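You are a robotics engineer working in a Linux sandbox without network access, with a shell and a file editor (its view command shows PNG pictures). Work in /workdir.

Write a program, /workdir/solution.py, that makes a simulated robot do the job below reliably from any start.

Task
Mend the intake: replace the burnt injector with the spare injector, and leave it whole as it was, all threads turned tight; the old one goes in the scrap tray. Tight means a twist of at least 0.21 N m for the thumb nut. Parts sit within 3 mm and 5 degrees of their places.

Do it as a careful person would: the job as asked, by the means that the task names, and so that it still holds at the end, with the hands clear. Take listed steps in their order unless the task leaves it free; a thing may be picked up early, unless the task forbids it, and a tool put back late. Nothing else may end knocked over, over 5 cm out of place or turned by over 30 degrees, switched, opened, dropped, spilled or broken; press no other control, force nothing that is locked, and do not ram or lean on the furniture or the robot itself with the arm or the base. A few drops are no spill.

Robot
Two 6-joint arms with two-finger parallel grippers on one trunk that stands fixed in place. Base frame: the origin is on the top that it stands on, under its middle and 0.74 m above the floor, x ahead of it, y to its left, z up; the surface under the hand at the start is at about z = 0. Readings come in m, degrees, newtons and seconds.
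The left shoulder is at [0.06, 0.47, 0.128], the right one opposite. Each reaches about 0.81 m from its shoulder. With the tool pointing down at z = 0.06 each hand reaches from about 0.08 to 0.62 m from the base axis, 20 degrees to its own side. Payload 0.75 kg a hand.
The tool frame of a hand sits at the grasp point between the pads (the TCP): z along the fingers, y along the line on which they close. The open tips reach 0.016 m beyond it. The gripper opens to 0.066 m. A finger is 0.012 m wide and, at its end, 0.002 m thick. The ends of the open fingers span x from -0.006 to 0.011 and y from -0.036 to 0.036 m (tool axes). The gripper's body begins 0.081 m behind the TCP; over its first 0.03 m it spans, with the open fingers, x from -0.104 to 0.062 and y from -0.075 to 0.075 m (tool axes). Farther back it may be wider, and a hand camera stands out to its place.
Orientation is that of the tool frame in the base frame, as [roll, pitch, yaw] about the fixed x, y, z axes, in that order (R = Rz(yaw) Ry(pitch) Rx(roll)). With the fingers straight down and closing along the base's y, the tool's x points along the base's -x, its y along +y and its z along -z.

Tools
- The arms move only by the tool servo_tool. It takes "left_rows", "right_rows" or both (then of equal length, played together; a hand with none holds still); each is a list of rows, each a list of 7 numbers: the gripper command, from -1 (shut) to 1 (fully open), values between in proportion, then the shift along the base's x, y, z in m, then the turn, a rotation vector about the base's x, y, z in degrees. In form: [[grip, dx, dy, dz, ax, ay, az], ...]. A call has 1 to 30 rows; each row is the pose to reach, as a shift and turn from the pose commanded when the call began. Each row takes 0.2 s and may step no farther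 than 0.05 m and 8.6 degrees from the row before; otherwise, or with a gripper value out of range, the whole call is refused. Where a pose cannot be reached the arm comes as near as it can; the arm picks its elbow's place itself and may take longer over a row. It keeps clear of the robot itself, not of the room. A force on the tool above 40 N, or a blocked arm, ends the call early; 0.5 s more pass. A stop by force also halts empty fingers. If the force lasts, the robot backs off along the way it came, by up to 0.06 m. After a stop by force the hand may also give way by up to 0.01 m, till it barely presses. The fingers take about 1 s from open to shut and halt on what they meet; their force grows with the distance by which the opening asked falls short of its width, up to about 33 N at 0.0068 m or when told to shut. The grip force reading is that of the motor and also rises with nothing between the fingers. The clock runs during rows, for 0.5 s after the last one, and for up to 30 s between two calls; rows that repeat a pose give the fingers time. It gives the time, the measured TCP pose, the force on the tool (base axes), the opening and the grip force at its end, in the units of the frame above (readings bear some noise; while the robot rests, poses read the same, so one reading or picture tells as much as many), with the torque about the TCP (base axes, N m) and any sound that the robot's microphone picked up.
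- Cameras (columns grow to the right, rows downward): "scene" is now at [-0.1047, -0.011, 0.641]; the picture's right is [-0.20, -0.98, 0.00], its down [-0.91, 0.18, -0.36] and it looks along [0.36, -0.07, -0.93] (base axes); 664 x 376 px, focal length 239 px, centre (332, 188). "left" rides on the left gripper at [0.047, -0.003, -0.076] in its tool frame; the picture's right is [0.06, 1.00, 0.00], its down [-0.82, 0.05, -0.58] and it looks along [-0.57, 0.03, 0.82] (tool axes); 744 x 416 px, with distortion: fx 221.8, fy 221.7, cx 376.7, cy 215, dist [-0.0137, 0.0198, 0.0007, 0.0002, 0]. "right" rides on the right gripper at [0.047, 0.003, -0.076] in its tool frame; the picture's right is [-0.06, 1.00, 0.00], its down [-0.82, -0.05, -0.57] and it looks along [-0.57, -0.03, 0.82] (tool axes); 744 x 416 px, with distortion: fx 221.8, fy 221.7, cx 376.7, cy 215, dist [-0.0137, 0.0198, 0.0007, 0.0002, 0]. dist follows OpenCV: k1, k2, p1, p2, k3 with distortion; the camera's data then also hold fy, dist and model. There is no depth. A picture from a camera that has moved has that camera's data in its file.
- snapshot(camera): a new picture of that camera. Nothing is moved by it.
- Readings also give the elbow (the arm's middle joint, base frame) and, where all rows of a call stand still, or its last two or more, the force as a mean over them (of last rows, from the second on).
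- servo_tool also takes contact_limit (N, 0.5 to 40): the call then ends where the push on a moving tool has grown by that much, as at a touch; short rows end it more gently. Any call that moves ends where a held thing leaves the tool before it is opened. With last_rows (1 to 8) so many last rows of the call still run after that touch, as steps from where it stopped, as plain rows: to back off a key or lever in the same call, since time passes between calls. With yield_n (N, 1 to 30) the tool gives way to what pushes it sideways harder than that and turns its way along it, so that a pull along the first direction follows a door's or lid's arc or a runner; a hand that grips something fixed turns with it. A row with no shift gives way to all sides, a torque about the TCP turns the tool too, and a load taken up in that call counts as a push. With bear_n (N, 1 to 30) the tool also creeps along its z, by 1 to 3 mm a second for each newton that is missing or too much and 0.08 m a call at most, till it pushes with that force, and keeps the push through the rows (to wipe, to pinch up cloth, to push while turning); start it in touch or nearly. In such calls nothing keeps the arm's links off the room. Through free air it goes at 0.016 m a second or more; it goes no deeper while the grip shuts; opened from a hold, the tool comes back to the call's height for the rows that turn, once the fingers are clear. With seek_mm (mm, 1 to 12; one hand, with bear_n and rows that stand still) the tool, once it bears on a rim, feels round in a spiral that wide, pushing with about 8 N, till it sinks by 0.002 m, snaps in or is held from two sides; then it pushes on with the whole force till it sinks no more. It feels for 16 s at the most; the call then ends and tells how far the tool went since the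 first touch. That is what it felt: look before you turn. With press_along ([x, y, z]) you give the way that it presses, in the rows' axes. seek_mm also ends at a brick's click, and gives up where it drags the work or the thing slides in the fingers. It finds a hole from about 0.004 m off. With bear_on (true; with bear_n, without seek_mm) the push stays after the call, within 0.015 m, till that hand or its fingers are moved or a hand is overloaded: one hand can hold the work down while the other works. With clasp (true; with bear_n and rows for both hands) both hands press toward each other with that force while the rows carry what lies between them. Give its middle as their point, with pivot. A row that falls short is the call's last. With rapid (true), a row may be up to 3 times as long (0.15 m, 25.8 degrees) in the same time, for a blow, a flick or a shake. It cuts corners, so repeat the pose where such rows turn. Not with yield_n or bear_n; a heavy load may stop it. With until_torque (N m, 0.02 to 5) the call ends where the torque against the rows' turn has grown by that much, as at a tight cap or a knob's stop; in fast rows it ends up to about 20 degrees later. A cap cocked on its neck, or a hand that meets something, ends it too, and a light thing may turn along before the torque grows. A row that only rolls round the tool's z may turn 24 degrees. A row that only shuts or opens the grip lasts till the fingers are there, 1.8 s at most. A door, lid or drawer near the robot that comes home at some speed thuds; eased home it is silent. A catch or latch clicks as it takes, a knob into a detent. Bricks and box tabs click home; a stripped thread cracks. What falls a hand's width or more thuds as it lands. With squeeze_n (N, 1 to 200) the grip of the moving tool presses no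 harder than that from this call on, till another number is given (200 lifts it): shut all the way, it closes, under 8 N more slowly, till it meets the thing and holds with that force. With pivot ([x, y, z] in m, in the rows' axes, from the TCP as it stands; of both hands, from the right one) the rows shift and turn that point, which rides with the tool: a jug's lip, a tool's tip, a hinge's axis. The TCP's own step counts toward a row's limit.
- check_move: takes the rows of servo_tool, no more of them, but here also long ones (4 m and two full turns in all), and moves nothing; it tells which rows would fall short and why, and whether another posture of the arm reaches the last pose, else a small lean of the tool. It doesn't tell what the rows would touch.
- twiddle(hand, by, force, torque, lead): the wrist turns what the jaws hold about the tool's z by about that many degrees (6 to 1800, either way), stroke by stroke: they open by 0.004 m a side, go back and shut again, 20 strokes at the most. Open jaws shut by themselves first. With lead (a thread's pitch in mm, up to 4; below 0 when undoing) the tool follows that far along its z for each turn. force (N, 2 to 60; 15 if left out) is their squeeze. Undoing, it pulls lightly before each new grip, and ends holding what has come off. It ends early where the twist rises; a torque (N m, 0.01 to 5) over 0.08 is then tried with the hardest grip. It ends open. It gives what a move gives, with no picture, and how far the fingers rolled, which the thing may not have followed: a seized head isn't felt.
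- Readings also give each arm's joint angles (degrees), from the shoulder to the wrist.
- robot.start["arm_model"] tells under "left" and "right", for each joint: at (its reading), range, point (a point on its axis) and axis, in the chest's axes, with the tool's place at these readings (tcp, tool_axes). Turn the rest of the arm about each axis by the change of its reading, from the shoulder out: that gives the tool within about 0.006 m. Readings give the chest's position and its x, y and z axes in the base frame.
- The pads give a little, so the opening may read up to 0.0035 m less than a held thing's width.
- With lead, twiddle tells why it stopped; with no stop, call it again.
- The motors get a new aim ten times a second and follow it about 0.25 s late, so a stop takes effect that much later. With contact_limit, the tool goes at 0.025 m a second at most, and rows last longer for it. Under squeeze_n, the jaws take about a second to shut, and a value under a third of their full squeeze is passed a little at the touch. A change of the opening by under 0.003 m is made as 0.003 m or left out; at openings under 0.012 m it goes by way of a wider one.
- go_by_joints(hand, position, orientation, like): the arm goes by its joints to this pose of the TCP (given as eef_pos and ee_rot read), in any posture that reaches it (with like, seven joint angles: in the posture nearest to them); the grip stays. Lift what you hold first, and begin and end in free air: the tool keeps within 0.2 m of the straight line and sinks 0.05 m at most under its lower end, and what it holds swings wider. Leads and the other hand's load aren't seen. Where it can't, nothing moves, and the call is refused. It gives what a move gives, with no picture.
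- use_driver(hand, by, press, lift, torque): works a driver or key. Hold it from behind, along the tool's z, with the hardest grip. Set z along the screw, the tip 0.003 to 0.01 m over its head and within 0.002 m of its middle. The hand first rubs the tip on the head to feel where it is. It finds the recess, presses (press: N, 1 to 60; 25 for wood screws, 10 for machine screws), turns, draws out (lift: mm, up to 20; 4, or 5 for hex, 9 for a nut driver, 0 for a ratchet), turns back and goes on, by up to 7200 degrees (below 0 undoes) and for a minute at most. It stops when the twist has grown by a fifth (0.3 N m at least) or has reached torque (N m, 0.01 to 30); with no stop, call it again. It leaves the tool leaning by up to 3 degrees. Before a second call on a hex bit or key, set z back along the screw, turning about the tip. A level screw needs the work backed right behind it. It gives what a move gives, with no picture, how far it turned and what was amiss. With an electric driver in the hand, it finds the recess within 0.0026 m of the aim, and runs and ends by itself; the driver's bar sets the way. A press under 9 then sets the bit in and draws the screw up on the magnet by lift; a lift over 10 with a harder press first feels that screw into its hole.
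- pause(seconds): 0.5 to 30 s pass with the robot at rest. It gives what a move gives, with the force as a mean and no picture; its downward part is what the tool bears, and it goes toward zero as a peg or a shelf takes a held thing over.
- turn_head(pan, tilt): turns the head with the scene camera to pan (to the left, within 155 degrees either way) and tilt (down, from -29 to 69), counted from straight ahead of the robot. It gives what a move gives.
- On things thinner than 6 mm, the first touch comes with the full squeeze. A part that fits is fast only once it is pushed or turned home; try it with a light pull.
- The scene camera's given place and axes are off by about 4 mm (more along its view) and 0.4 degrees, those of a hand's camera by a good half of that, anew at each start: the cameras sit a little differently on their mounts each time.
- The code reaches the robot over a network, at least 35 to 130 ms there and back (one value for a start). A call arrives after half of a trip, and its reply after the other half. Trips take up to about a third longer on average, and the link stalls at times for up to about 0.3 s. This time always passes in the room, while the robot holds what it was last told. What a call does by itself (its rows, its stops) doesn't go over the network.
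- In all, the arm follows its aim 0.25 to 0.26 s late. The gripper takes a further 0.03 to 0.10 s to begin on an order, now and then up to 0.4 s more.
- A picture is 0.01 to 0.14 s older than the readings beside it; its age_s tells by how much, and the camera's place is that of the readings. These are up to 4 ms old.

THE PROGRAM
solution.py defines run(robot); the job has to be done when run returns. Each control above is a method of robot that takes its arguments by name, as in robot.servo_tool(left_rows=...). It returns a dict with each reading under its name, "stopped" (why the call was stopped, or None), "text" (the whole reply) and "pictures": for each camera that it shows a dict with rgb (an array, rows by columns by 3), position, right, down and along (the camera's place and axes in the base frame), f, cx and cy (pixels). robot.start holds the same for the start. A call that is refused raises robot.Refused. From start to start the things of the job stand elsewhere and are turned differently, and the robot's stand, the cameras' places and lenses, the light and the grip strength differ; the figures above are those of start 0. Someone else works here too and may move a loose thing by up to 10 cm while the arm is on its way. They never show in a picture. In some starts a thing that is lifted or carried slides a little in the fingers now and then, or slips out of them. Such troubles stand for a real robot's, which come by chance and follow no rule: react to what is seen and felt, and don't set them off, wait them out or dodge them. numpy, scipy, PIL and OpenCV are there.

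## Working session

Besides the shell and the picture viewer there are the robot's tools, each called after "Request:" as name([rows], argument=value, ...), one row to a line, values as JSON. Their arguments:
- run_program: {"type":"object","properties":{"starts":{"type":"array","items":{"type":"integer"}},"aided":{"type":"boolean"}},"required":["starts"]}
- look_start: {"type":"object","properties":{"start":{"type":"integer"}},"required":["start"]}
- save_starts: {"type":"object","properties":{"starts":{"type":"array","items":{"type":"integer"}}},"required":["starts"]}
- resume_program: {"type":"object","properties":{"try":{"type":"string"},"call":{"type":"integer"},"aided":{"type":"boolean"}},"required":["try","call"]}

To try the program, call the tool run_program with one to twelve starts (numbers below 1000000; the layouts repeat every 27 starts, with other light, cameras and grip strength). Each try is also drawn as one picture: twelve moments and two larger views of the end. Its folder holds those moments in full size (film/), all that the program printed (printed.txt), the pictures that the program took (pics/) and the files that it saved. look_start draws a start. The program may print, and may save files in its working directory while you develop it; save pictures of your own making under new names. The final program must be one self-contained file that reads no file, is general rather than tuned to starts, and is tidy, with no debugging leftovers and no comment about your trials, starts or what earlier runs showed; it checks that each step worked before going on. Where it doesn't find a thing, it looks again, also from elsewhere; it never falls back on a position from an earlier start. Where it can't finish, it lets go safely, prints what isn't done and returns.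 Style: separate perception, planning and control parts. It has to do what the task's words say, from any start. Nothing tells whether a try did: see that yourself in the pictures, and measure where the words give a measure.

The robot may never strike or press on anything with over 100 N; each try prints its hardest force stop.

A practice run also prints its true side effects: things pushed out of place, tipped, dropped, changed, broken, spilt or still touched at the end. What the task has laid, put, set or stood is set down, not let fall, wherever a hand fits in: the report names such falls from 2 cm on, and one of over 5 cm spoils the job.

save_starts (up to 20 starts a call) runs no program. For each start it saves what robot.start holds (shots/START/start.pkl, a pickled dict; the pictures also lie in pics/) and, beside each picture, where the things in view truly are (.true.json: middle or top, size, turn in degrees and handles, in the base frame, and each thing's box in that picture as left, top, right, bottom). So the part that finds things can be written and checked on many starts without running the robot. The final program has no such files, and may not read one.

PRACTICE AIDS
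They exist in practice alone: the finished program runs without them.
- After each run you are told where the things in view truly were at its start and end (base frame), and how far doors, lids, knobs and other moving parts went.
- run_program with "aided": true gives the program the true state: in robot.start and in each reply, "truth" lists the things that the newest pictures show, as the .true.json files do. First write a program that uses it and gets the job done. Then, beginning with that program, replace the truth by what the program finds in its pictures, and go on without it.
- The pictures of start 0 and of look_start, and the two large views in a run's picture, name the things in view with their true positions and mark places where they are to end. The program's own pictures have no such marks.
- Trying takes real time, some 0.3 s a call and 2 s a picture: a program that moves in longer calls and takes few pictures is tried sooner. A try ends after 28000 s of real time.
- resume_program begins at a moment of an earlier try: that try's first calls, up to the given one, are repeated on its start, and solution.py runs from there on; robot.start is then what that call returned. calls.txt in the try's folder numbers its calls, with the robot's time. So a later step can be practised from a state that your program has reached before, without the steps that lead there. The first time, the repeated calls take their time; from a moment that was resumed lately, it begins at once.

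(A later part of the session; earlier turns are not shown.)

```bash
cd /workdir/dev; cat src/30_views.py src/35_find.py
```

```text
# ======================================================================================
# Perception, part 2: pictures, and fitting shapes to their edges
# ======================================================================================

PIXEL_ORIGIN = 0.5
EDGE_WEIGHT = 0.4
LEAST_MERIT, PLAIN_MERIT = 0.34, 0.6
SHADOW, SHADOW_RANGE = 0.5, 0.14


@dataclass
class Edges:
    """Visible edge points, with the change of colour expected across each, in light and in shadow."""
    points: np.ndarray
    normals: np.ndarray
    changes: np.ndarray

    def pick(self, chosen):
        return Edges(self.points[chosen], self.normals[chosen], self.changes[chosen])


@dataclass
class Match:
    """The motion that lays bodies onto their picture, and how much of their outline agrees."""
    motion: np.ndarray
    share: float
    count: int
    amounts: np.ndarray
    information: np.ndarray

    @property
    def merit(self):
        """The share, less for a match that rests on few edges or lies far from what was expected."""
        return self.share * min(1.0, self.count / 45) - 0.008 * self.amounts @ self.amounts


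class View:
    """One picture with its lens, the believed pose of its camera, and the hand's own bodies in it."""

    def __init__(self, picture):
        self.rgb = np.asarray(picture["rgb"])
        axes = np.column_stack([picture["right"], picture["down"], picture["along"]])
        self.frame = pose(picture["position"], Rotation.from_matrix(axes).as_matrix())
        self.focal = np.array([picture["f"], picture.get("fy", picture["f"])], float)
        self.centre = np.array([picture["cx"], picture["cy"]], float) - PIXEL_ORIGIN
        self.lens = np.array(picture.get("dist", np.zeros(5)), float)
        self.size = np.array(self.rgb.shape[1::-1])
        self.own = []
        self._blurred = {}

    @property
    def eye(self):
        return self.frame[:3, 3]

    def _distort(self, flat):
        k1, k2, p1, p2, k3 = self.lens
        x, y = flat[..., 0], flat[..., 1]
        r2 = np.minimum(x * x + y * y, 5.0)
        gain = 1 + r2 * (k1 + r2 * (k2 + r2 * k3))
        return np.stack([x * gain + 2 * p1 * x * y + p2 * (r2 + 2 * x * x),
                         y * gain + 2 * p2 * x * y + p1 * (r2 + 2 * y * y)], -1)

    def project(self, points):
        local = (np.asarray(points, float) - self.eye) @ self.frame[:3, :3]
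        flat = np.clip(local[..., :2] / np.maximum(local[..., 2:], 1e-4), -9, 9)
        return self._distort(flat) * self.focal + self.centre

    def rays(self, pixels):
        seen = (np.asarray(pixels, float) - self.centre) / self.focal
        flat = seen.copy()
        for _ in range(8):
            flat += 0.8 * (seen - self._distort(flat))
        return unit(np.concatenate([flat, np.ones_like(flat[..., :1])], -1)) @ self.frame[:3, :3].T

    def on_level(self, pixels, height):
        """Where the rays of some pixels meet a level plane."""
        rays = self.rays(pixels)
        return self.eye + rays * (height - self.eye[2]) / np.minimum(rays[..., 2:], -1e-3)

    def inside(self, pixels, margin=2):
        return np.all((pixels >= margin) & (pixels <= self.size - 1 - margin), axis=-1)

    def colours(self, pixels, blur):
        if blur not in self._blurred:
            self._blurred[blur] = cv2.GaussianBlur(self.rgb.astype(np.float32), (0, 0), blur)
        grid = np.asarray(pixels, np.float32).reshape(len(pixels), -1, 2)
        found = cv2.remap(self._blurred[blur], grid, None, cv2.INTER_LINEAR,
                          borderMode=cv2.BORDER_REPLICATE)
        return found.reshape(*np.shape(pixels)[:-1], 3)

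    def trace(self, bodies, pixels):
        """Distance and expected colour at some pixels, with the bench behind the bodies."""
        rays = self.rays(pixels)
        depth, colour = cast(bodies, self.eye, rays)
        missed = np.isinf(depth)
        depth[missed], colour[missed] = -self.eye[2] / np.minimum(rays[missed, 2], -1e-3), BENCH_BLUE
        return depth, colour

    def edges(self, bodies, others=(), least_contrast=18.0):
        """The edges of the bodies that should show, given the other bodies round them."""
        points, tangents, source = [], [], []
        for number, body in enumerate(bodies):
            eye = apply(inverse(body.frame), self.eye)
            for index, shape in enumerate(body.shapes):
                p, t = shape.outline(eye)
                points.append(apply(body.frame, p))
                tangents.append(t @ body.frame[:3, :3].T)
                source.append(np.tile([number, index], (len(p), 1)))
        points, tangents, source = np.vstack(points), np.vstack(tangents), np.vstack(source)
        pixels = self.project(points)
        along = unit(self.project(points + 1e-4 * tangents) - pixels)
        _, spaced = np.unique(np.column_stack([np.round(pixels / 1.5), source]), axis=0, return_index=True)
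        keep = spaced[self.inside(pixels[spaced], 3)]
        points, pixels, normals = points[keep], pixels[keep], along[keep, ::-1] * [1, -1]
        steps = np.array([-1.3, -0.15, 0.15, 1.3])[:, None, None]
        depth, colour = self.trace([*bodies, *others], (pixels + steps * normals).reshape(-1, 2))
        depth, colour = depth.reshape(4, -1), colour.reshape(4, -1, 3)
        distance = np.linalg.norm(points - self.eye, axis=1)
        exposed = depth[1:3].max(0) > distance - 0.6 * MM
        exposed &= np.abs(depth[1:3] - distance).min(0) < 0.025 * distance
        sharp = np.linalg.norm(colour[2] - colour[1], axis=1) > 0.7 * least_contrast
        plain = np.linalg.norm(colour[3] - colour[0], axis=1) > least_contrast
        plain &= np.sum((colour[3] - colour[0]) * (colour[2] - colour[1]), axis=1) > 0
        shaded = colour * np.where((depth < distance + 6 * MM) & (distance < SHADOW_RANGE), SHADOW, 1.0)[..., None]
        changes = unit(np.stack([colour[3] - colour[0], shaded[3] - shaded[0]], axis=1))
        return Edges(points, normals, changes).pick(exposed & sharp & plain)

    def strength(self, edges, pixels, blur):
        """How much the picture looks like each expected edge at the pixels (edges, places, 2)."""
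        step = max(0.8, blur) * edges.normals[:, None]
        change = self.colours(pixels + step, blur) - self.colours(pixels - step, blur)
        agreeing = (change @ edges.changes.transpose(0, 2, 1)).max(2)
        return np.maximum(agreeing, 0) ** 2 / (np.linalg.norm(change, axis=2) + 1e-6)

    def offsets(self, edges, pixels, reach):
        """For each edge, the way along its normal to the best match and the trust in that match."""
        steps = np.arange(-reach - 0.5, reach + 0.75, 0.5)
        profile = self.strength(edges, pixels[:, None] + steps[:, None] * edges.normals[:, None], 0.7)
        peaks = (profile[:, 1:-1] >= profile[:, :-2]) & (profile[:, 1:-1] > profile[:, 2:])
        worth = peaks * np.sqrt(profile[:, 1:-1]) * np.exp(-0.5 * (steps[1:-1] / reach) ** 2)
        best, rows = worth.argmax(1) + 1, np.arange(len(pixels))
        before, top, after = (profile[rows, best + k] for k in (-1, 0, 1))
        fine = np.clip(0.25 * (after - before) / np.maximum(2 * top - before - after, 1e-6), -0.5, 0.5)
        trust = np.clip((top - 3.0) / 14.0, 0, 1) * (worth.max(1) > 0) * self.inside(pixels)
        return steps[best] + fine, trust


def freedom(pivot, shifts=(), turns=()):
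    """Small motions of one standard deviation each: shifts, and turns about the pivot."""
    rows = [np.r_[shift, 0, 0, 0] for shift in shifts]
    rows += [np.r_[np.cross(pivot, np.radians(turn)), np.radians(turn)] for turn in turns]
    return np.array(rows)


def motion_of(twist, pivot):
    """The finite motion for a twist, exact for turns about the pivot."""
    turn = turn_about(pivot, np.degrees(twist[3:]))
    return shifted(turn, twist[:3] + np.cross(twist[3:], pivot))


def rough_guesses(view, edges, free, pivot, keep):
    """The most promising amounts of the free motions, from a randomised search."""
    random = np.random.default_rng(1)
    edges = edges.pick(random.permutation(len(edges.points))[:220])
    guesses = np.zeros((1, len(free)))
    for spread, blur, survivors in ((1.2, 3.0, 40), (0.4, 2.0, 25), (0.15, 1.2, 12)):
        parents = guesses[random.integers(len(guesses), size=1300)]
        guesses = np.vstack([guesses, parents + spread * random.normal(size=parents.shape)])
        twists = guesses @ free
        turns = Rotation.from_rotvec(twists[:, 3:]).as_matrix()
        moved = np.einsum("gij,nj->ngi", turns, edges.points - pivot) + pivot
        moved += twists[:, :3] + np.cross(twists[:, 3:], pivot)
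        score = np.tanh(view.strength(edges, view.project(moved), blur) / 22.0).mean(0)
        guesses = guesses[np.argsort(0.002 * np.sum(guesses ** 2, 1) - score)[:survivors]]
    chosen = [guesses[0]]
    for guess in guesses[1:]:
        if len(chosen) < keep and min(norm(guess - other) for other in chosen) > 0.8:
            chosen.append(guess)
    return chosen


def refine(view, bodies, others, free, pivot, amounts, reaches=(5.0, 3.0, 2.0)):
    """Robust least squares on the distances between expected and seen edges."""
    information = np.eye(len(free))
    for reach in reaches:
        start = motion_of(amounts @ free, pivot)
        edges = view.edges([body.moved(start) for body in bodies], others)
        if len(edges.points) < 8:
            return Match(start, 0.0, 0, amounts, information)
        home = apply(inverse(start), edges.points)
        for _ in range(3):
            points = apply(motion_of(amounts @ free, pivot), home)
            pixels = view.project(points)
            wanted, trust = view.offsets(edges, pixels, reach)
            speeds = free[None, :, :3] + np.cross(free[None, :, 3:], points[:, None])
            slopes = (view.project(points[:, None] + 1e-3 * speeds) - pixels[:, None]) / 1e-3
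            slopes = np.einsum("nkc,nc->nk", slopes, edges.normals)
            step = np.zeros(len(free))
            for _ in range(4):
                weights = EDGE_WEIGHT * trust / (1 + ((wanted - slopes @ step) / (0.25 * reach)) ** 2)
                information = slopes.T @ (weights[:, None] * slopes) + np.eye(len(free))
                step = np.linalg.solve(information, slopes.T @ (weights * wanted) - amounts)
            amounts = amounts + step
    share = np.mean(trust * np.exp(-0.5 * ((wanted - slopes @ step) / 0.8) ** 2))
    return Match(motion_of(amounts @ free, pivot), float(share), len(trust), amounts, information)


def fit(view, bodies, others, pivot, free, search=True):
    """Move the bodies together, within the given freedom, onto their edges in the picture."""
    guesses = [np.zeros(len(free))]
    if search:
        edges = view.edges(bodies, others)
        if len(edges.points) >= 8:
            guesses += rough_guesses(view, edges, free, pivot, 2)
    return max((refine(view, bodies, others, free, pivot, guess) for guess in guesses),
               key=lambda match: match.share)


# ======================================================================================
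# Perception, part 3: finding things by their colours
# ======================================================================================

def tone(colour):
    """The logarithm of brightness, and two axes of hue."""
    red, green, blue = np.moveaxis(np.asarray(colour, float), -1, 0)
    light = (red + green + blue) / 3 + 12
    return np.stack([np.log(light), (red - green) / light, (blue - (red + green) / 2) / light], -1)


def likeness(seen, expected, spread=0.11):
    """1 where two tones agree; a hue may be paler or deeper more easily than it may be another."""
    error, depth = seen - expected, np.linalg.norm(expected[..., 1:], axis=-1)
    along = np.sum(error[..., 1:] * unit(expected[..., 1:]), -1)
    across = np.sum(error[..., 1:] ** 2, -1) - along ** 2
    return np.exp(-0.5 * ((error[..., 0] / 0.55) ** 2 + (along / (spread + 0.3 * depth)) ** 2
                          + across / (spread + 0.14 * depth) ** 2))


class Region:
    """The convex outline of some points on the bench."""

    def __init__(self, points):
        self.sides = ConvexHull(np.asarray(points)[:, :2]).equations

    def depth(self, points):
        """How far inside the outline points lie."""
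        return -(np.asarray(points)[..., :2] @ self.sides[:, :2].T + self.sides[:, 2]).max(-1)


@dataclass
class Sighting:
    """A thing's pose, with how well its colours and its edges bear that out."""
    frame: np.ndarray
    evidence: float
    merit: float

    @property
    def sure(self):
        return self.evidence > 0 and self.merit > LEAST_MERIT

    def worth(self):
        return self.evidence * self.merit ** 2


class Finder:
    """Weighs the colours of one picture, given the bodies that are known already."""

    def __init__(self, view, known):
        self.view, self.known = view, known
        self.grid = np.stack(np.meshgrid(*map(np.arange, view.size)), -1).astype(float)
        self.rays = view.rays(self.grid)
        self.tones = tone(cv2.GaussianBlur(view.rgb, (0, 0), 0.6))
        bench = tone(BENCH_BLUE)
        bluish = (self.tones[..., 2] > 0.25) & (self.tones[..., 1] < -0.2)
        if bluish.mean() > 0.02:
            usual = np.median(self.tones[bluish], axis=0)
            self.tones -= (usual - bench) * [0.8, 0.2, 0.2]
            bench = bench + (usual - bench) * [0.2, 0.8, 0.8]
        self.bench = likeness(self.tones, bench, 0.02)
        depth, colour = cast(known, view.eye, self.rays.reshape(-1, 3))
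        self.depth = depth.reshape(self.bench.shape)
        explained = likeness(self.tones, tone(colour).reshape(self.tones.shape)) * np.isfinite(self.depth)
        self.background = np.maximum(np.maximum(self.bench, explained), 0.15)
        self.counts = np.ones(self.bench.shape, bool)

    def bench_places(self):
        """Points of the robot's own bench that show bare."""
        places = self.view.on_level(self.grid, 0.0)
        near = (np.abs(places[..., 0] - 0.1) < 0.7) & (np.abs(places[..., 1]) < 0.62)
        blue = cv2.morphologyEx(np.uint8((self.bench > 0.2) & near), cv2.MORPH_OPEN, np.ones((9, 9)))
        return places[::2, ::2][blue[::2, ::2] > 0]

    def unclaimed(self, points):
        """Whether each of some points is in view with nothing unknown on it."""
        pixels = self.view.project(points)
        columns, rows = np.clip(np.round(pixels), 0, self.view.size - 1).astype(int).T
        return self.view.inside(pixels) & ((self.bench > 0.1) | np.isfinite(self.depth))[rows, columns]

    def keep_to(self, region):
        """Leave out the pixels whose rays end beyond a region of the bench."""
        self.counts = region.depth(self.view.on_level(self.grid, 0.0)) > 0

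    def evidence(self, body):
        """The log odds of the body against what else would show there."""
        pixels = self.view.project(body.corners)
        low = np.clip(pixels.min(0), 0, self.view.size).astype(int)
        high = np.clip(pixels.max(0) + 2, 0, self.view.size).astype(int)
        stride = max(1, int(np.sqrt(np.prod(high - low) / 900)))
        window = np.s_[low[1]:high[1]:stride, low[0]:high[0]:stride]
        depth, colour = cast([body], self.view.eye, self.rays[window].reshape(-1, 3))
        shown = (depth < self.depth[window].ravel()) & self.counts[window].ravel()
        if not shown.any():
            return 0.0
        expected = tone(colour[shown])
        alike = likeness(self.tones[window].reshape(-1, 3)[shown], expected)
        odds = np.log((0.15 + alike) / (0.15 + self.background[window].ravel()[shown]))
        weights = 0.3 + np.minimum(np.linalg.norm(expected[:, 1:], axis=1), 1.0)
        return float(odds @ weights * stride ** 2)

    def blobs(self, colour, region):
        """The middles of the unexplained patches of a colour over a region, the largest first."""
        hidden = self.view.eye[2] + np.nan_to_num(self.depth, posinf=9.0) * self.rays[..., 2] > 0.05
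        mask = (likeness(self.tones, tone(0.9 * np.array(colour))) > 1.3 * self.background) & self.counts & ~hidden
        mask &= region.depth(self.view.on_level(self.grid, 0.0)) > -0.05
        mask = cv2.morphologyEx(np.uint8(mask), cv2.MORPH_OPEN, np.ones((3, 3)))
        _, labels, stats, _ = cv2.connectedComponentsWithStats(mask)
        weights = cv2.distanceTransform(mask, cv2.DIST_L2, 3) ** 2
        return np.reshape([np.average(self.grid[labels == k], axis=0, weights=weights[labels == k])
                           for k in 1 + np.argsort(-stats[1:, cv2.CC_STAT_AREA])[:20]], (-1, 2))


class Search:
    """Looks for one thing over a region of the bench in some pictures at once; the last of them leads."""

    def __init__(self, thing, finders, region):
        self.thing, self.finders, self.region = thing, finders, region
        self.view, self.known = finders[-1].view, finders[-1].known
        self.blobs = [finders[-1].blobs(colour, region) for _, colour in thing.telltales]
        self.size = thing.shapes[0].extent

    def body(self, frame):
        return Body(self.thing.shapes, frame)

    def evidence(self, frame):
        return sum(finder.evidence(self.body(frame)) for finder in self.finders)

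    def restings(self, rest, ground):
        """Poses that put a telltale of the thing, resting one way, on a blob of its colour."""
        for (point, _), blobs in zip(self.thing.telltales, self.blobs):
            height = apply(rest, point)[2]
            for blob in blobs[self.region.depth(self.view.on_level(blobs, height)) > 0][:7]:
                place = self.view.on_level(blob, height + ground(self.view.on_level(blob, height)))
                for yaw in yaws(20):
                    yield shifted(yaw @ rest, place - apply(yaw @ rest, point))

    def lodgings(self):
        """Poses, any way up, that put the first telltale on a blob of its colour, close to a known body."""
        point, options = self.thing.telltales[0][0], []
        for blob, height in itertools.product(self.blobs[0][:3], np.arange(0.01, 0.17, 0.01)):
            place = self.view.on_level(blob, height)
            if 0 < min(body.distance(place[None])[0] for body in self.known) < 0.03:
                options.append(pose(place - point))
        for option in sorted(options, key=self.evidence, reverse=True)[:3]:
            for turn in Rotation.random(250, random_state=3).as_rotvec(degrees=True):
                yield turn_about(apply(option, point), turn) @ option

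    def spun(self, frame, flip):
        """A pose flipped by an angle, and spun about the thing's own axis to where its colours fit best."""
        middle = pose(self.thing.shapes[0].middle)
        flipped = frame @ middle @ pose(axes=rotation(flip * X))
        return max((flipped @ yaw @ inverse(middle) for yaw in yaws(10)), key=self.evidence)

    def shortlist(self, frames, count):
        """So many poses that differ from each other, the likeliest by their colours."""
        chosen = []
        for frame in sorted(frames, key=self.evidence, reverse=True):
            if len(chosen) < count and all(norm(frame[:3, 3] - other[:3, 3]) > max(0.02, self.size)
                                           or self.thing.angle(frame, other) > 50 for other in chosen):
                chosen.append(frame)
        return chosen

    def climb(self, frame, axes):
        """Shift and turn a guess, along and about the chosen axes, while its evidence grows."""
        random, best = np.random.default_rng(2), self.evidence(frame)
        for scale in np.geomspace(1.0, 0.1, 24 * np.count_nonzero(axes)):
            shift, turn = scale * random.normal(size=(2, 3)) * axes
            trial = shifted(turn_about(self.body(frame).middle, 12 * turn) @ frame, 0.25 * self.size * shift)
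            evidence = self.evidence(trial)
            if evidence > best:
                frame, best = trial, evidence
        return frame

    def confirm(self, guess, resting):
        """Fit the thing's colours near a guess, and then its edges in each picture in turn."""
        frame, matches = self.climb(guess, [X + Y, Z] if resting else np.ones((2, 3))), []
        shift, turn = 2 * MM + 0.04 * self.size, min(10.0, 0.4 / self.size)
        rolls = [] if abs(frame[2, 2]) > 0.9 else [6 * frame[:3, 2], 4 * np.cross(Z, frame[:3, 2])]
        shifts, turns = shift * np.eye(3), turn * np.eye(3)
        if resting:
            shifts, turns = [shift * X, shift * Y, 0.5 * MM * Z], [turn * Z, *rolls]
        evidence = 0.0
        for finder in self.finders:
            body = self.body(frame)
            matches.append(fit(finder.view, [body], finder.known, body.middle, freedom(body.middle, shifts, turns)))
            frame = matches[-1].motion @ frame
            evidence += finder.evidence(self.body(frame))
        merit = np.average([match.merit for match in matches], weights=[match.count + 0.1 for match in matches])
        return Sighting(frame, evidence, merit)

    def best(self, guesses, resting):
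        sightings = [self.confirm(guess, resting) for guess in guesses]
        return max((sighting for sighting in sightings if sighting.sure
                    and self.region.depth(self.body(sighting.frame).middle) > 0), key=Sighting.worth, default=None)

    def run(self, ground, perches):
        """The best sighting on the ground, on one of some perches or, given several pictures, lodged; or None."""
        guesses, count = self.shortlist(perches, 2), max(2, 6 // len(self.thing.rests))
        for rest in self.thing.rests:
            guesses += self.shortlist(self.restings(rest, ground), count)
        found = self.best(guesses, resting=True)
        if len(self.finders) > 1 and (found is None or found.merit < PLAIN_MERIT):
            earlier = [] if self.thing.frame is None else [self.thing.frame]
            lodged = self.best(earlier + self.shortlist(self.lodgings(), 5), resting=False)
            if lodged:
                lodged = self.best([self.spun(lodged.frame, flip) for flip in (0, 180)], resting=False)
            if lodged and (found is None or lodged.worth() > 1.5 * found.worth()):
                return lodged
        return found
```

```bash
cd /workdir/dev; cat src/36_hand.py src/38_scene.py src/40_arm.py src/60_control.py
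```

```text
# ======================================================================================
# Perception, part 4: where a hand truly is
# ======================================================================================

class HandEstimate:
    """A Kalman filter on what lies between an arm's readings and its true pose.

    Its state: six joint offsets (degrees), the arm's stand against the intake (x, y in mm and a
    turn), and a passing residue at the tool (shift in mm and turn) that fades as the arm moves.
    """

    LASTING = np.array([1.5, 1.2, 1.5, 3.0, 3.5, 2.0, 4.0, 4.0, 1.2])
    PASSING = np.array([1.2, 1.2, 1.2, 0.45, 0.45, 0.45])

    def __init__(self, linkage):
        self.linkage = linkage
        self.centre = np.zeros(3)
        self.state = np.zeros(15)
        self.covariance = np.diag(np.r_[self.LASTING, self.PASSING] ** 2)
        self.joints = None
        self.mount = None
        self.calibrated = False

    def stand(self, state):
        axes = about_z(state[8])
        return pose(self.centre - axes @ self.centre + np.r_[state[6:8], 0] * MM, axes)

    def tool(self, joints, state=None):
        state = self.state if state is None else state
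        tool = self.stand(state) @ self.linkage.forward(joints + state[:6])[0]
        return pose(tool[:3, 3] + state[9:12] * MM, rotation(state[12:]) @ tool[:3, :3])

    def joints_for(self, tools):
        """The joint readings at which the hand is truly at some poses; nan beyond reach."""
        tools = shifted(tools, -self.state[9:12] * MM)
        tools[..., :3, :3] = rotation(-self.state[12:]) @ tools[..., :3, :3]
        return self.linkage.solve(inverse(self.stand(self.state)) @ tools) - self.state[:6]

    def age(self, joints):
        """Let the residue fade by how far the arm has come since the last look."""
        moved = 99.0 if self.joints is None else norm((joints - self.joints) * [1, 1, 1, 1, 0.5, 0.2])
        kept = np.exp(-0.15 - moved / 25.0)
        fade = np.r_[np.ones(9), np.full(6, kept)]
        self.state, self.joints = self.state * fade, joints
        self.covariance = self.covariance * np.outer(fade, fade)
        self.covariance[9:, 9:] += np.diag((1 - kept ** 2) * self.PASSING ** 2)

    def spread(self, widen):
        """A root of the covariance, and for each of its columns how the room seems to move."""
        root = np.linalg.cholesky(self.covariance) * widen
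        tool, rows = self.tool(self.joints), []
        for column in root.T:
            change = tool @ inverse(self.tool(self.joints, self.state + 0.01 * column))
            rows.append(np.r_[change[:3, 3], np.radians(rotation_vector(change))] / 0.01)
        return root, np.array(rows)

    def measure_mount(self, view, read_pose, opening):
        """Find the camera's place on the hand from where the fingers show."""
        free = freedom(view.eye, 2 * MM * np.eye(3), 0.2 * np.eye(3))
        match = fit(view, finger_bodies(read_pose, opening), [], view.eye, free)
        self.mount = inverse(read_pose) @ inverse(match.motion) @ view.frame

    def place(self, view, opening, load):
        """Give a picture the believed pose of its camera, and the bodies that ride with it."""
        tool = self.tool(self.joints)
        view.frame = tool @ self.mount
        view.own = finger_bodies(tool, opening) + ([load.moved(tool)] if load else [])

    def observe(self, view, landmarks, others):
        """Correct the state by the landmarks in a placed picture; False if they don't show."""
        best = None
        for widen in (1.0, 2.5):
            root, free = self.spread(widen)
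            match = fit(view, landmarks, others + view.own, view.eye, free)
            if match.count >= 50 and match.share > (best[1].share + 0.1 if best else LEAST_MERIT):
                best = root, match
            if match.count < 50 or match.share > 0.45:
                break
        if best:
            root, match = best
            self.state = self.state + root @ match.amounts
            self.covariance = root @ np.linalg.inv(match.information) @ root.T + 1e-6 * np.eye(15)
            self.calibrated = True
        return best is not None


# ======================================================================================
# Perception, part 5: what is known of the scene
# ======================================================================================

CLOSE_RANGE = 0.24


class Scene:
    """The things of the job and their believed poses; a pose is None while a thing is lost or held."""

    def __init__(self, shoulders):
        self.intake = Thing("intake", INTAKE, [((-0.032, 0.046, 0.012), RED), ((0, -0.036, 0.157), BRASS)])
        self.tray = Thing("scrap tray", TRAY, [((0, 0, 0.03), RED)], solids=TRAY_WALLS)
        patches = [((x, y, z), PAPER) for x in (-0.1, 0, 0.1) for y, z in ((-0.05, 0.08), (0.03, 0))]
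        self.leaflet = Thing("leaflet", LEAFLET, patches, solids=LEAFLET_SPACE)
        self.nut, self.cap = a_nut(), a_cap()
        self.burnt = an_injector("burnt injector", BROWN, (40, 28, 17))
        self.spare = an_injector("spare injector", YELLOW, (165, 165, 165))
        self.parts = [self.nut, self.cap, self.burnt, self.spare]
        self.robot = [Body(MAST, np.eye(4)), *(Body(ARM_FOOT, pose(place * [1, 1, 0])) for place in shoulders)]
        self.bench, self.bench_points, self.free_places = None, np.zeros((0, 3)), []

    def solids(self, *without):
        things = [self.intake, self.tray, self.leaflet, *self.parts]
        return self.robot + [thing.solid for thing in things if thing.frame is not None and thing not in without]

    def landmarks(self):
        """The bodies that are fixed to the intake, and all the others."""
        fixed = [self.intake, *(part for part in self.parts if part.seated)]
        return [thing.body for thing in fixed if thing.frame is not None], self.solids(*fixed)

    def seat_of(self, part):
        return self.intake.frame @ part.seat

    def assume_assembled(self):
        for part in (self.nut, self.cap, self.burnt):
            part.frame, part.seated, part.inspected = self.seat_of(part), True, True

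    def lose(self, thing, near=None):
        if thing.frame is not None or near is not None:
            thing.last_place = near if thing.frame is None else thing.frame[:3, 3]
        thing.frame = None
        if thing in self.parts:
            thing.seated = thing.inspected = False

    def ground(self, place):
        """The height of what a small thing would lie on there."""
        bodies = [thing.solid for thing in (self.intake, self.tray) if thing.frame is not None]
        return max(0.0, 0.03 - cast(bodies, np.r_[place[:2], 0.03], -Z[None])[0][0])

    def map_bench(self, view):
        """Add what an overview shows of the bench to its outline."""
        self.bench_points = np.vstack([self.bench_points, Finder(view, self.robot).bench_places()])
        if len(self.bench_points) > 200:
            self.bench = Region(self.bench_points)

    def map_free_places(self, view):
        """Note the places of the bench that show bare, but for what known things hide."""
        finder = Finder(view, self.solids())
        disc = np.array([[x, y, 0] for x in range(-5, 6) for y in range(-5, 6) if x * x + y * y <= 26]) * 0.01
        grid = np.array(list(itertools.product(np.arange(-0.3, 0.8, 0.04), np.arange(-0.6, 0.61, 0.04), [0.0])))
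        self.free_places = [place for place in grid[self.bench.depth(grid) > 0.06]
                            if finder.unclaimed(place + disc).mean() > 0.9]

    def perches(self, thing):
        """Poses off the level ground in which a part may have come to rest."""
        if thing not in self.parts:
            return []
        frames = [self.intake.frame @ hole for hole in REST_HOLES if thing.stemmed]
        if not any(part.seated and part.seat[2, 3] == thing.seat[2, 3] for part in self.parts):
            frames += [shifted(self.seat_of(thing), share * thing.entry * Z) for share in (0, 0.5, 1)]
        return [frame @ upright((0, 0, 0), yaw) for frame in frames for yaw in range(0, 360, 30)]

    def find(self, views, thing, least=0.0):
        """Look for a thing anywhere in some pictures; returns the merit of the sighting, or 0 without a better one."""
        finders = [Finder(view, self.solids(thing) + view.own) for view in views]
        if thing is self.leaflet:
            finders[-1].keep_to(self.bench)
        ground = self.ground if thing in self.parts else lambda _place: 0.0
        sighting = Search(thing, finders, self.bench).run(ground, self.perches(thing))
        if sighting is None or sighting.merit < least:
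            return 0.0
        thing.frame = sighting.frame
        thing.level()
        if thing in self.parts:
            thing.seated = False
            close = norm(thing.body.middle - views[-1].eye) < CLOSE_RANGE
            thing.inspected = close and sighting.merit > PLAIN_MERIT and thing.frame[2, 2] > 0.99
            if len(views) == 1 and views[0].own:
                self.track(views[0], thing)
        return sighting.merit

    def track(self, view, thing, shift=2 * MM, lift=1.5 * MM):
        """Follow a thing that should be near its believed pose; returns the merit, or 0 if it isn't there."""
        body, others = thing.body, self.solids(thing) + view.own
        middle, tilt = body.middle, 0.5 if thing.frame[2, 2] > 0.995 else 3.0
        shifts, turns = [shift * X, shift * Y, lift * Z], [tilt * X, tilt * Y, 5 * Z]
        match = fit(view, [body], others, middle, freedom(middle, shifts, turns))
        if thing in self.parts and match.merit < PLAIN_MERIT:
            loose = fit(view, [body], others, middle, freedom(middle, (shift + 3 * MM) * np.eye(3), 12 * np.eye(3)))
            match = loose if loose.merit > match.merit + 0.08 else match
        if match.merit < LEAST_MERIT:
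            return 0.0
        thing.frame = match.motion @ thing.frame
        thing.level()
        return match.merit

    def track_in_hand(self, view, tool, load):
        """Follow a held part, whose frame is given in the tool's, as it slides between the pads."""
        body, others = load.moved(tool), self.solids() + view.own[:len(FINGERS)]
        pad, (x, y, z) = apply(tool, PAD), tool[:3, :3].T
        matches = [fit(view, [body], others, pad, freedom(pad, [way * x, 0.3 * MM * y, way * z],
                                                          [0.5 * x, turn * y, 0.5 * z, turn * body.frame[:3, 2]]))
                   for way, turn in ((1.2 * MM, 2.0), (4 * MM, 10.0))]
        match = matches[1] if matches[1].merit > matches[0].merit + 0.04 else matches[0]
        if match.merit > LEAST_MERIT:
            load.frame = inverse(tool) @ match.motion @ body.frame
        return match.merit > LEAST_MERIT

    def check_seat(self, view, part):
        """Measure a part that should be at its seat, and note whether it is home; None if it doesn't show."""
        if not self.track(view, part, 0.5 * MM, 2.5 * MM):
            return None
        self.track(view, part, 0.5 * MM, 0.5 * MM)
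        seat = self.seat_of(part)
        shift, askew = part.frame[:3, 3] - seat[:3, 3], part.angle(part.frame, seat)
        highest = THREAD_LENGTH if part is self.nut else 0.0
        part.seated = norm(shift[:2]) < 2.5 * MM and -3 * MM < shift[2] < highest + 2.5 * MM and askew < 3.2
        part.inspected = True
        if part.seated:
            part.frame = upright(seat[:3, 3] + np.clip(shift[2], 0, highest) * Z, heading(part.frame[:, 0]))
        return part.seated

    def check_twist(self, view, part):
        """Note whether a seated part that is mostly hidden has been turned, going by its colours."""
        finder, seat = Finder(view, self.solids(part) + view.own), self.seat_of(part)
        evidence = {angle: finder.evidence(Body(part.shapes, seat @ upright((0, 0, 0), angle)))
                    for angle in range(-180, 180)}
        best = max(evidence, key=evidence.get)
        if abs(best) > 4 and evidence[best] > evidence[0] + 40:
            part.frame, part.seated = seat @ upright((0, 0, 0), best), False
        return part.seated

    def on_stud(self):
        shift = difference(self.nut.frame, self.seat_of(self.nut))[0]
        return norm(shift[:2]) < 4 * MM and abs(shift[2]) < self.nut.entry

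    def in_tray(self, part):
        if self.tray.frame is None:
            return False
        return bool(np.all(np.abs(apply(inverse(self.tray.frame), part.body.middle)) < (0.06, 0.045, 0.05)))


# ======================================================================================
# Planning, part 1: the arms' kinematics
# ======================================================================================

MOVING_JOINTS = [0, 1, 3, 4, 5, 6]


def in_reach(joints):
    return not np.isnan(joints).any()


class Linkage:
    """An arm with waist, shoulder, elbow and a three-joint wrist, measured from its model."""

    def __init__(self, model, chest):
        points, at = np.array(model["point"]) + chest, np.array(model["at"])
        self.side = float(np.sign(model["axis"][0][2]))
        self.shoulder, elbow, wrist = points[1], points[3], points[5]
        self.upper, self.fore = norm(elbow - self.shoulder), norm(wrist - elbow)
        self.hand = norm(np.array(model["tcp"]) + chest - wrist)
        upper_arm = about_z(-self.side * at[0]) @ (elbow - self.shoulder)
        self.crook = float(np.degrees(np.arctan2(upper_arm[0], upper_arm[2]))) - at[1]
        self.limits = np.array(model["range"])[MOVING_JOINTS]

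    def forward(self, q):
        """The tool's pose, and the places of elbow and wrist."""
        waist = about_z(self.side * q[0])
        elbow = self.shoulder + self.upper * (waist @ about_y(q[1] + self.crook))[:, 2]
        forearm = waist @ about_y(q[1] + q[2])
        wrist = elbow + self.fore * forearm[:, 2]
        axes = forearm @ about_z(self.side * q[3]) @ about_y(q[4]) @ about_z(self.side * q[5])
        return pose(wrist + self.hand * axes[:, 2], axes), elbow, wrist

    def spheres(self, q):
        """Middles and radii that cover the links; the upper arm runs straight, then crooks to the elbow."""
        _, elbow, wrist = self.forward(q)
        crook = self.shoulder + self.upper * (about_z(self.side * q[0]) @ about_y(q[1]))[:, 2]
        middles = np.vstack([np.linspace(self.shoulder, crook, 16)[8:], np.linspace(elbow, wrist, 10)])
        return middles, np.r_[np.linspace(0.034, 0.04, 8), np.full(10, 0.05)]

    def solve(self, tools):
        """Joint angles (elbow up, wrist bent down) for tool poses; nan beyond reach."""
        x, y, z = np.moveaxis(tools[..., :3, 3] - self.hand * tools[..., :3, 2] - self.shoulder, -1, 0)
        cosine = (x * x + y * y + z * z - self.upper ** 2 - self.fore ** 2) / (2 * self.upper * self.fore)
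        bend = np.arccos(np.where(np.abs(cosine) < 1, cosine, np.nan))
        raised = np.arctan2(self.fore * np.sin(bend), self.upper + self.fore * np.cos(bend))
        waist, upper = np.arctan2(y, x), np.arctan2(np.hypot(x, y), z) - raised
        cw, sw, cf, sf = np.cos(waist), np.sin(waist), np.cos(upper + bend), np.sin(upper + bend)
        forearm = np.array([[cf * cw, cf * sw, -sf], [-sw, cw, 0 * cw], [sf * cw, sf * sw, cf]])
        rest = np.einsum("ij...,...jk->ik...", forearm, tools[..., :3, :3])
        roll, spin = np.arctan2(rest[1, 2], rest[0, 2]), np.arctan2(rest[2, 1], -rest[2, 0])
        angles = np.degrees(np.stack([waist, upper, bend, roll, np.arccos(np.clip(rest[2, 2], -1, 1)), spin], -1))
        return angles * [self.side, 1, 1, self.side, 1, self.side] + [0, -self.crook, self.crook, 0, 0, 0]

    def jacobian(self, q):
        """The tool's shift (m) and turn (degrees) for one degree of each joint."""
        tool = self.forward(q)[0]
        return np.column_stack([np.concatenate(difference(self.forward(q + 1e-3 * e)[0], tool)) / 1e-3
                                for e in np.eye(6)])


# ======================================================================================
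# Control, part 1: one arm with its hand and camera
# ======================================================================================

class Setback(Exception):
    """A step went wrong in a way that can be made good."""


class Slip(Setback):
    """A held part has left the fingers."""


class DeadEnd(Exception):
    """The job can't go on."""


class Drive:
    """Tracks the pose that an arm is commanded to, and how far its joints lag behind that.

    A joint comes to rest short of its command by a sag, plus a dead band against its last
    direction. A Kalman filter learns both, and any error in the commanded pose, from free moves.
    """

    BAND = np.array([0.27, 0.55, 0.5, 0.25, 0.25, 0.35])
    SAG = np.array([0.1, 0.4, 0.5, 0.3, 0.3, 0.15])

    def __init__(self, linkage, joints):
        self.linkage, self.joints = linkage, joints
        self.sag, self.band = np.zeros(6), self.BAND.copy()
        self.covariance = np.diag(np.r_[np.zeros(6), self.SAG, 0.35 * self.BAND] ** 2)
        self.aim, self.exact = None, False
        self.restart(linkage.forward(joints)[0], exact=False)

    def restart(self, aim, exact):
        """Begin anew from a commanded pose that is known exactly, or roughly."""
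        self.aim, self.exact = aim, exact
        self.covariance[:6, :] = self.covariance[:, :6] = 0
        self.covariance[:6, :6] = np.diag(np.array([4.0, 4.0, 5.0, 1.0, 1.0, 0.6]) * (0.02 if exact else 1)) ** 2

    def aimed_joints(self, joints):
        shift, turn = difference(self.aim, self.linkage.forward(joints)[0])
        solved = self.linkage.solve(self.aim)
        if not in_reach(solved):
            return joints + np.linalg.lstsq(self.linkage.jacobian(joints), np.r_[shift, turn], rcond=1e-4)[0]
        return joints + wrap(solved - joints)

    def strain(self, joints):
        return self.aimed_joints(joints) - joints - self.sag

    def learn(self, joints, direction):
        """Take in where the joints came to rest; direction is -1 to 1, and 0 where one stood still."""
        kept = np.exp(-0.002 - norm((joints - self.joints)[1:5]) / 90.0)
        fade = np.r_[np.ones(6), np.full(6, kept), np.ones(6)]
        self.joints, self.sag = joints, self.sag * kept
        growth = np.r_[np.full(3, 0.02), np.full(3, 0.002), np.sqrt(1 - kept ** 2) * self.SAG,
                       (0.02 + 0.2 * np.sqrt(1 - kept ** 2)) * self.BAND]
        self.covariance = self.covariance * np.outer(fade, fade) + np.diag(growth ** 2)
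        to_base = np.eye(6) * MM
        to_base[3:, 3:] = self.aim[:3, :3]
        slopes = np.hstack([-np.linalg.solve(self.linkage.jacobian(joints), to_base), np.eye(6), np.diag(direction)])
        surprise = self.strain(joints) - direction * self.band
        noise = np.diag((0.1 + (1 - np.abs(direction)) * self.band) ** 2)
        if surprise @ np.linalg.solve(slopes @ self.covariance @ slopes.T + noise, surprise) > 60:
            self.covariance[:6, :6] += np.diag([8.0, 8.0, 8.0, 1.5, 1.5, 1.5]) ** 2
        gain = self.covariance @ slopes.T @ np.linalg.inv(slopes @ self.covariance @ slopes.T + noise)
        change = gain @ surprise
        self.covariance -= gain @ slopes @ self.covariance
        self.aim = pose(self.aim[:3, 3] + change[:3] * MM, self.aim[:3, :3] @ rotation(change[3:6]))
        self.sag += change[6:12]
        self.band = np.clip(self.band + change[12:], 0.2 * self.BAND, 3.5 * self.BAND)


class Arm:
    """Moves one arm to true poses, works its fingers, and takes pictures with its camera."""

    def __init__(self, robot, hand):
        self.robot, self.hand, self.reading = robot, hand, robot.start
        self.linkage = Linkage(robot.start["arm_model"][hand], np.array(robot.start["chest position"]))
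        self.estimate = HandEstimate(self.linkage)
        self.drive = Drive(self.linkage, self.joints)
        self.grip = 1.0
        self.load, self.width = None, 0.0

    def read(self, name):
        return np.array(self.reading[f"{self.hand}_{name}"], float)

    @property
    def read_pose(self):
        return pose(self.read("eef_pos"), Rotation.from_euler("xyz", self.read("ee_rot"), degrees=True).as_matrix())

    @property
    def joints(self):
        coarse = self.read("joint angles")[MOVING_JOINTS]
        solved = self.linkage.solve(self.read_pose)
        return solved if np.abs(solved - coarse).max() < 0.4 else coarse

    @property
    def tool(self):
        return self.estimate.tool(self.joints)

    @property
    def opening(self):
        return float(self.read("opening"))

    def picture(self):
        view = View(self.robot.snapshot(camera=self.hand)["pictures"][self.hand])
        if self.estimate.mount is None:
            self.estimate.measure_mount(view, self.read_pose, self.opening)
        self.estimate.age(self.joints)
        self.estimate.place(view, self.opening, self.load)
        return view

    def anchor(self):
        """Give the robot the believed command outright, so that it is known exactly."""
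        aim = self.drive.aim
        angles = Rotation.from_matrix(aim[:3, :3]).as_euler("xyz", degrees=True)
        try:
            self.reading = self.robot.go_by_joints(hand=self.hand, position=aim[:3, 3].tolist(),
                                                   orientation=angles.tolist(), like=self.read("joint angles").tolist())
        except self.robot.Refused:
            return
        self.drive.restart(aim, exact=True)

    def send(self, aims, **options):
        """Play commanded poses as the rows of one call; True if it ended at the torque asked for."""
        rows = [[self.grip, *np.concatenate(difference(aim, self.drive.aim)).tolist()] for aim in aims]
        self.reading = self.robot.servo_tool(**{f"{self.hand}_rows": rows}, **options)
        stopped, short = self.reading["stopped"] or "", re.search(r"out of reach.*?row (\d+)", self.reading["text"])
        if stopped:
            self.drive.restart(self.read_pose, exact=False)
        elif short:
            stopped = "the arm fell short"
            self.drive.restart([self.drive.aim, *aims][max(0, int(short[1]) - 2)], exact=False)
            self.anchor()
        else:
            self.drive.aim = aims[-1]
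        if self.load and ("left the tool" in stopped or self.opening < self.width - 6 * MM):
            self.load = None
            raise Slip("the part slipped out of the fingers")
        if stopped and not ("until_torque" in options and "torque grew" in stopped):
            raise Setback(stopped)
        return bool(stopped)

    def command(self, aims, step=0.03, roll=22.5, **options):
        """Command joint angles in turn, with as many rows between them as the limits ask for."""
        rows, last = [], self.drive.aimed_joints(self.joints)
        for aim in aims:
            rolling = np.abs(aim - last)[:5].max() < 1e-6
            for count in itertools.count(1):
                poses = [self.linkage.forward(joints)[0] for joints in np.linspace(last, aim, count + 1)]
                if np.abs(aim - last).max() / count < 24 and all(
                        norm(shift) < step and norm(turn) < (roll if rolling else 7.5)
                        for shift, turn in map(difference, poses[1:], poses)):
                    break
            rows, last = rows + poses[1:], aim
        while rows:
            turned = np.cumsum([norm(turn) for _, turn in map(difference, rows, [self.drive.aim, *rows])])
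            count = min(30, int(np.sum(turned < 175)))
            if self.send(rows[:count], **options):
                return True
            rows = rows[count:]
        return False

    def follow(self, path, step=0.03, free=True):
        """Go through joint readings, each joint aimed past its goal by its sag and dead band."""
        drive, before, last, aims = self.drive, self.joints, self.joints, []
        direction = np.clip(drive.strain(last) / drive.band, -1, 1)
        run = np.zeros(6)
        for joints in path:
            change = joints - last
            direction = np.clip(direction + change / 0.04, -1, 1)
            run = np.where(change * run > 0, run + change, change)
            aims.append(joints + drive.sag + direction * drive.band)
            last = joints
        self.command(aims, step)
        if free:
            moved = (np.abs(self.joints - before) > 0.12) | (np.abs(run) > 0.12)
            drive.learn(self.joints, np.where(moved & (np.abs(direction) == 1), direction, 0.0))

    def line(self, goal, step=0.008, free=True):
        """Move the tool straight to a pose."""
        start = self.tool
        shift, turn = difference(goal, start)
        count = int(np.ceil(max(norm(shift) / step, norm(turn) / 6.0, 1)))
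        path = self.estimate.joints_for(np.array([between(start, goal, (k + 1) / count) for k in range(count)]))
        if not in_reach(path) or np.abs(path - self.joints).max() > 100:
            raise Setback("the way is out of reach")
        self.follow(path, max(1.6 * step, 0.015), free)

    def settle(self, goal, within=0.9 * MM, tries=3):
        """Correct the tool's pose until it is close to the goal."""
        for _ in range(tries):
            shift, turn = difference(goal, self.tool)
            if norm(shift * [1, 1, 0.5]) < within and norm(turn) < 0.7:
                return
            self.line(goal)

    def press_down(self, goal, beyond, step=3 * MM):
        """Sink toward a pose in small steps until something holds the tool up; False if nothing did."""
        for height in np.arange(self.tool[2, 3] - goal[2, 3] - step, -beyond - 2 * step, -step):
            self.line(shifted(goal, height * Z), free=False)
            if self.tool[2, 3] - goal[2, 3] - height > 3 * MM:
                return True
        return False

    def ease(self):
        """Stop pressing, and stay."""
        self.line(shifted(self.tool, 0.2 * MM * Z), free=False)

    def roll(self, spin, pace=22.5, **options):
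        """Turn the last joint alone to an angle; True if it ended at the torque asked for."""
        return self.command([np.r_[self.drive.aimed_joints(self.joints)[:5], spin]], roll=pace, **options)

    def open(self, opening):
        self.load, self.grip = None, float(np.clip(2 * opening / FULL_OPENING - 1, -1, 1))
        self.send([self.drive.aim])

    def shut(self, width, squeeze=200):
        """Pinch something; False if what lies between the fingers hasn't that width."""
        self.width, self.grip = width, -1.0
        self.send([self.drive.aim], squeeze_n=squeeze)
        return -4 * MM < self.opening - width < 1.5 * MM
```

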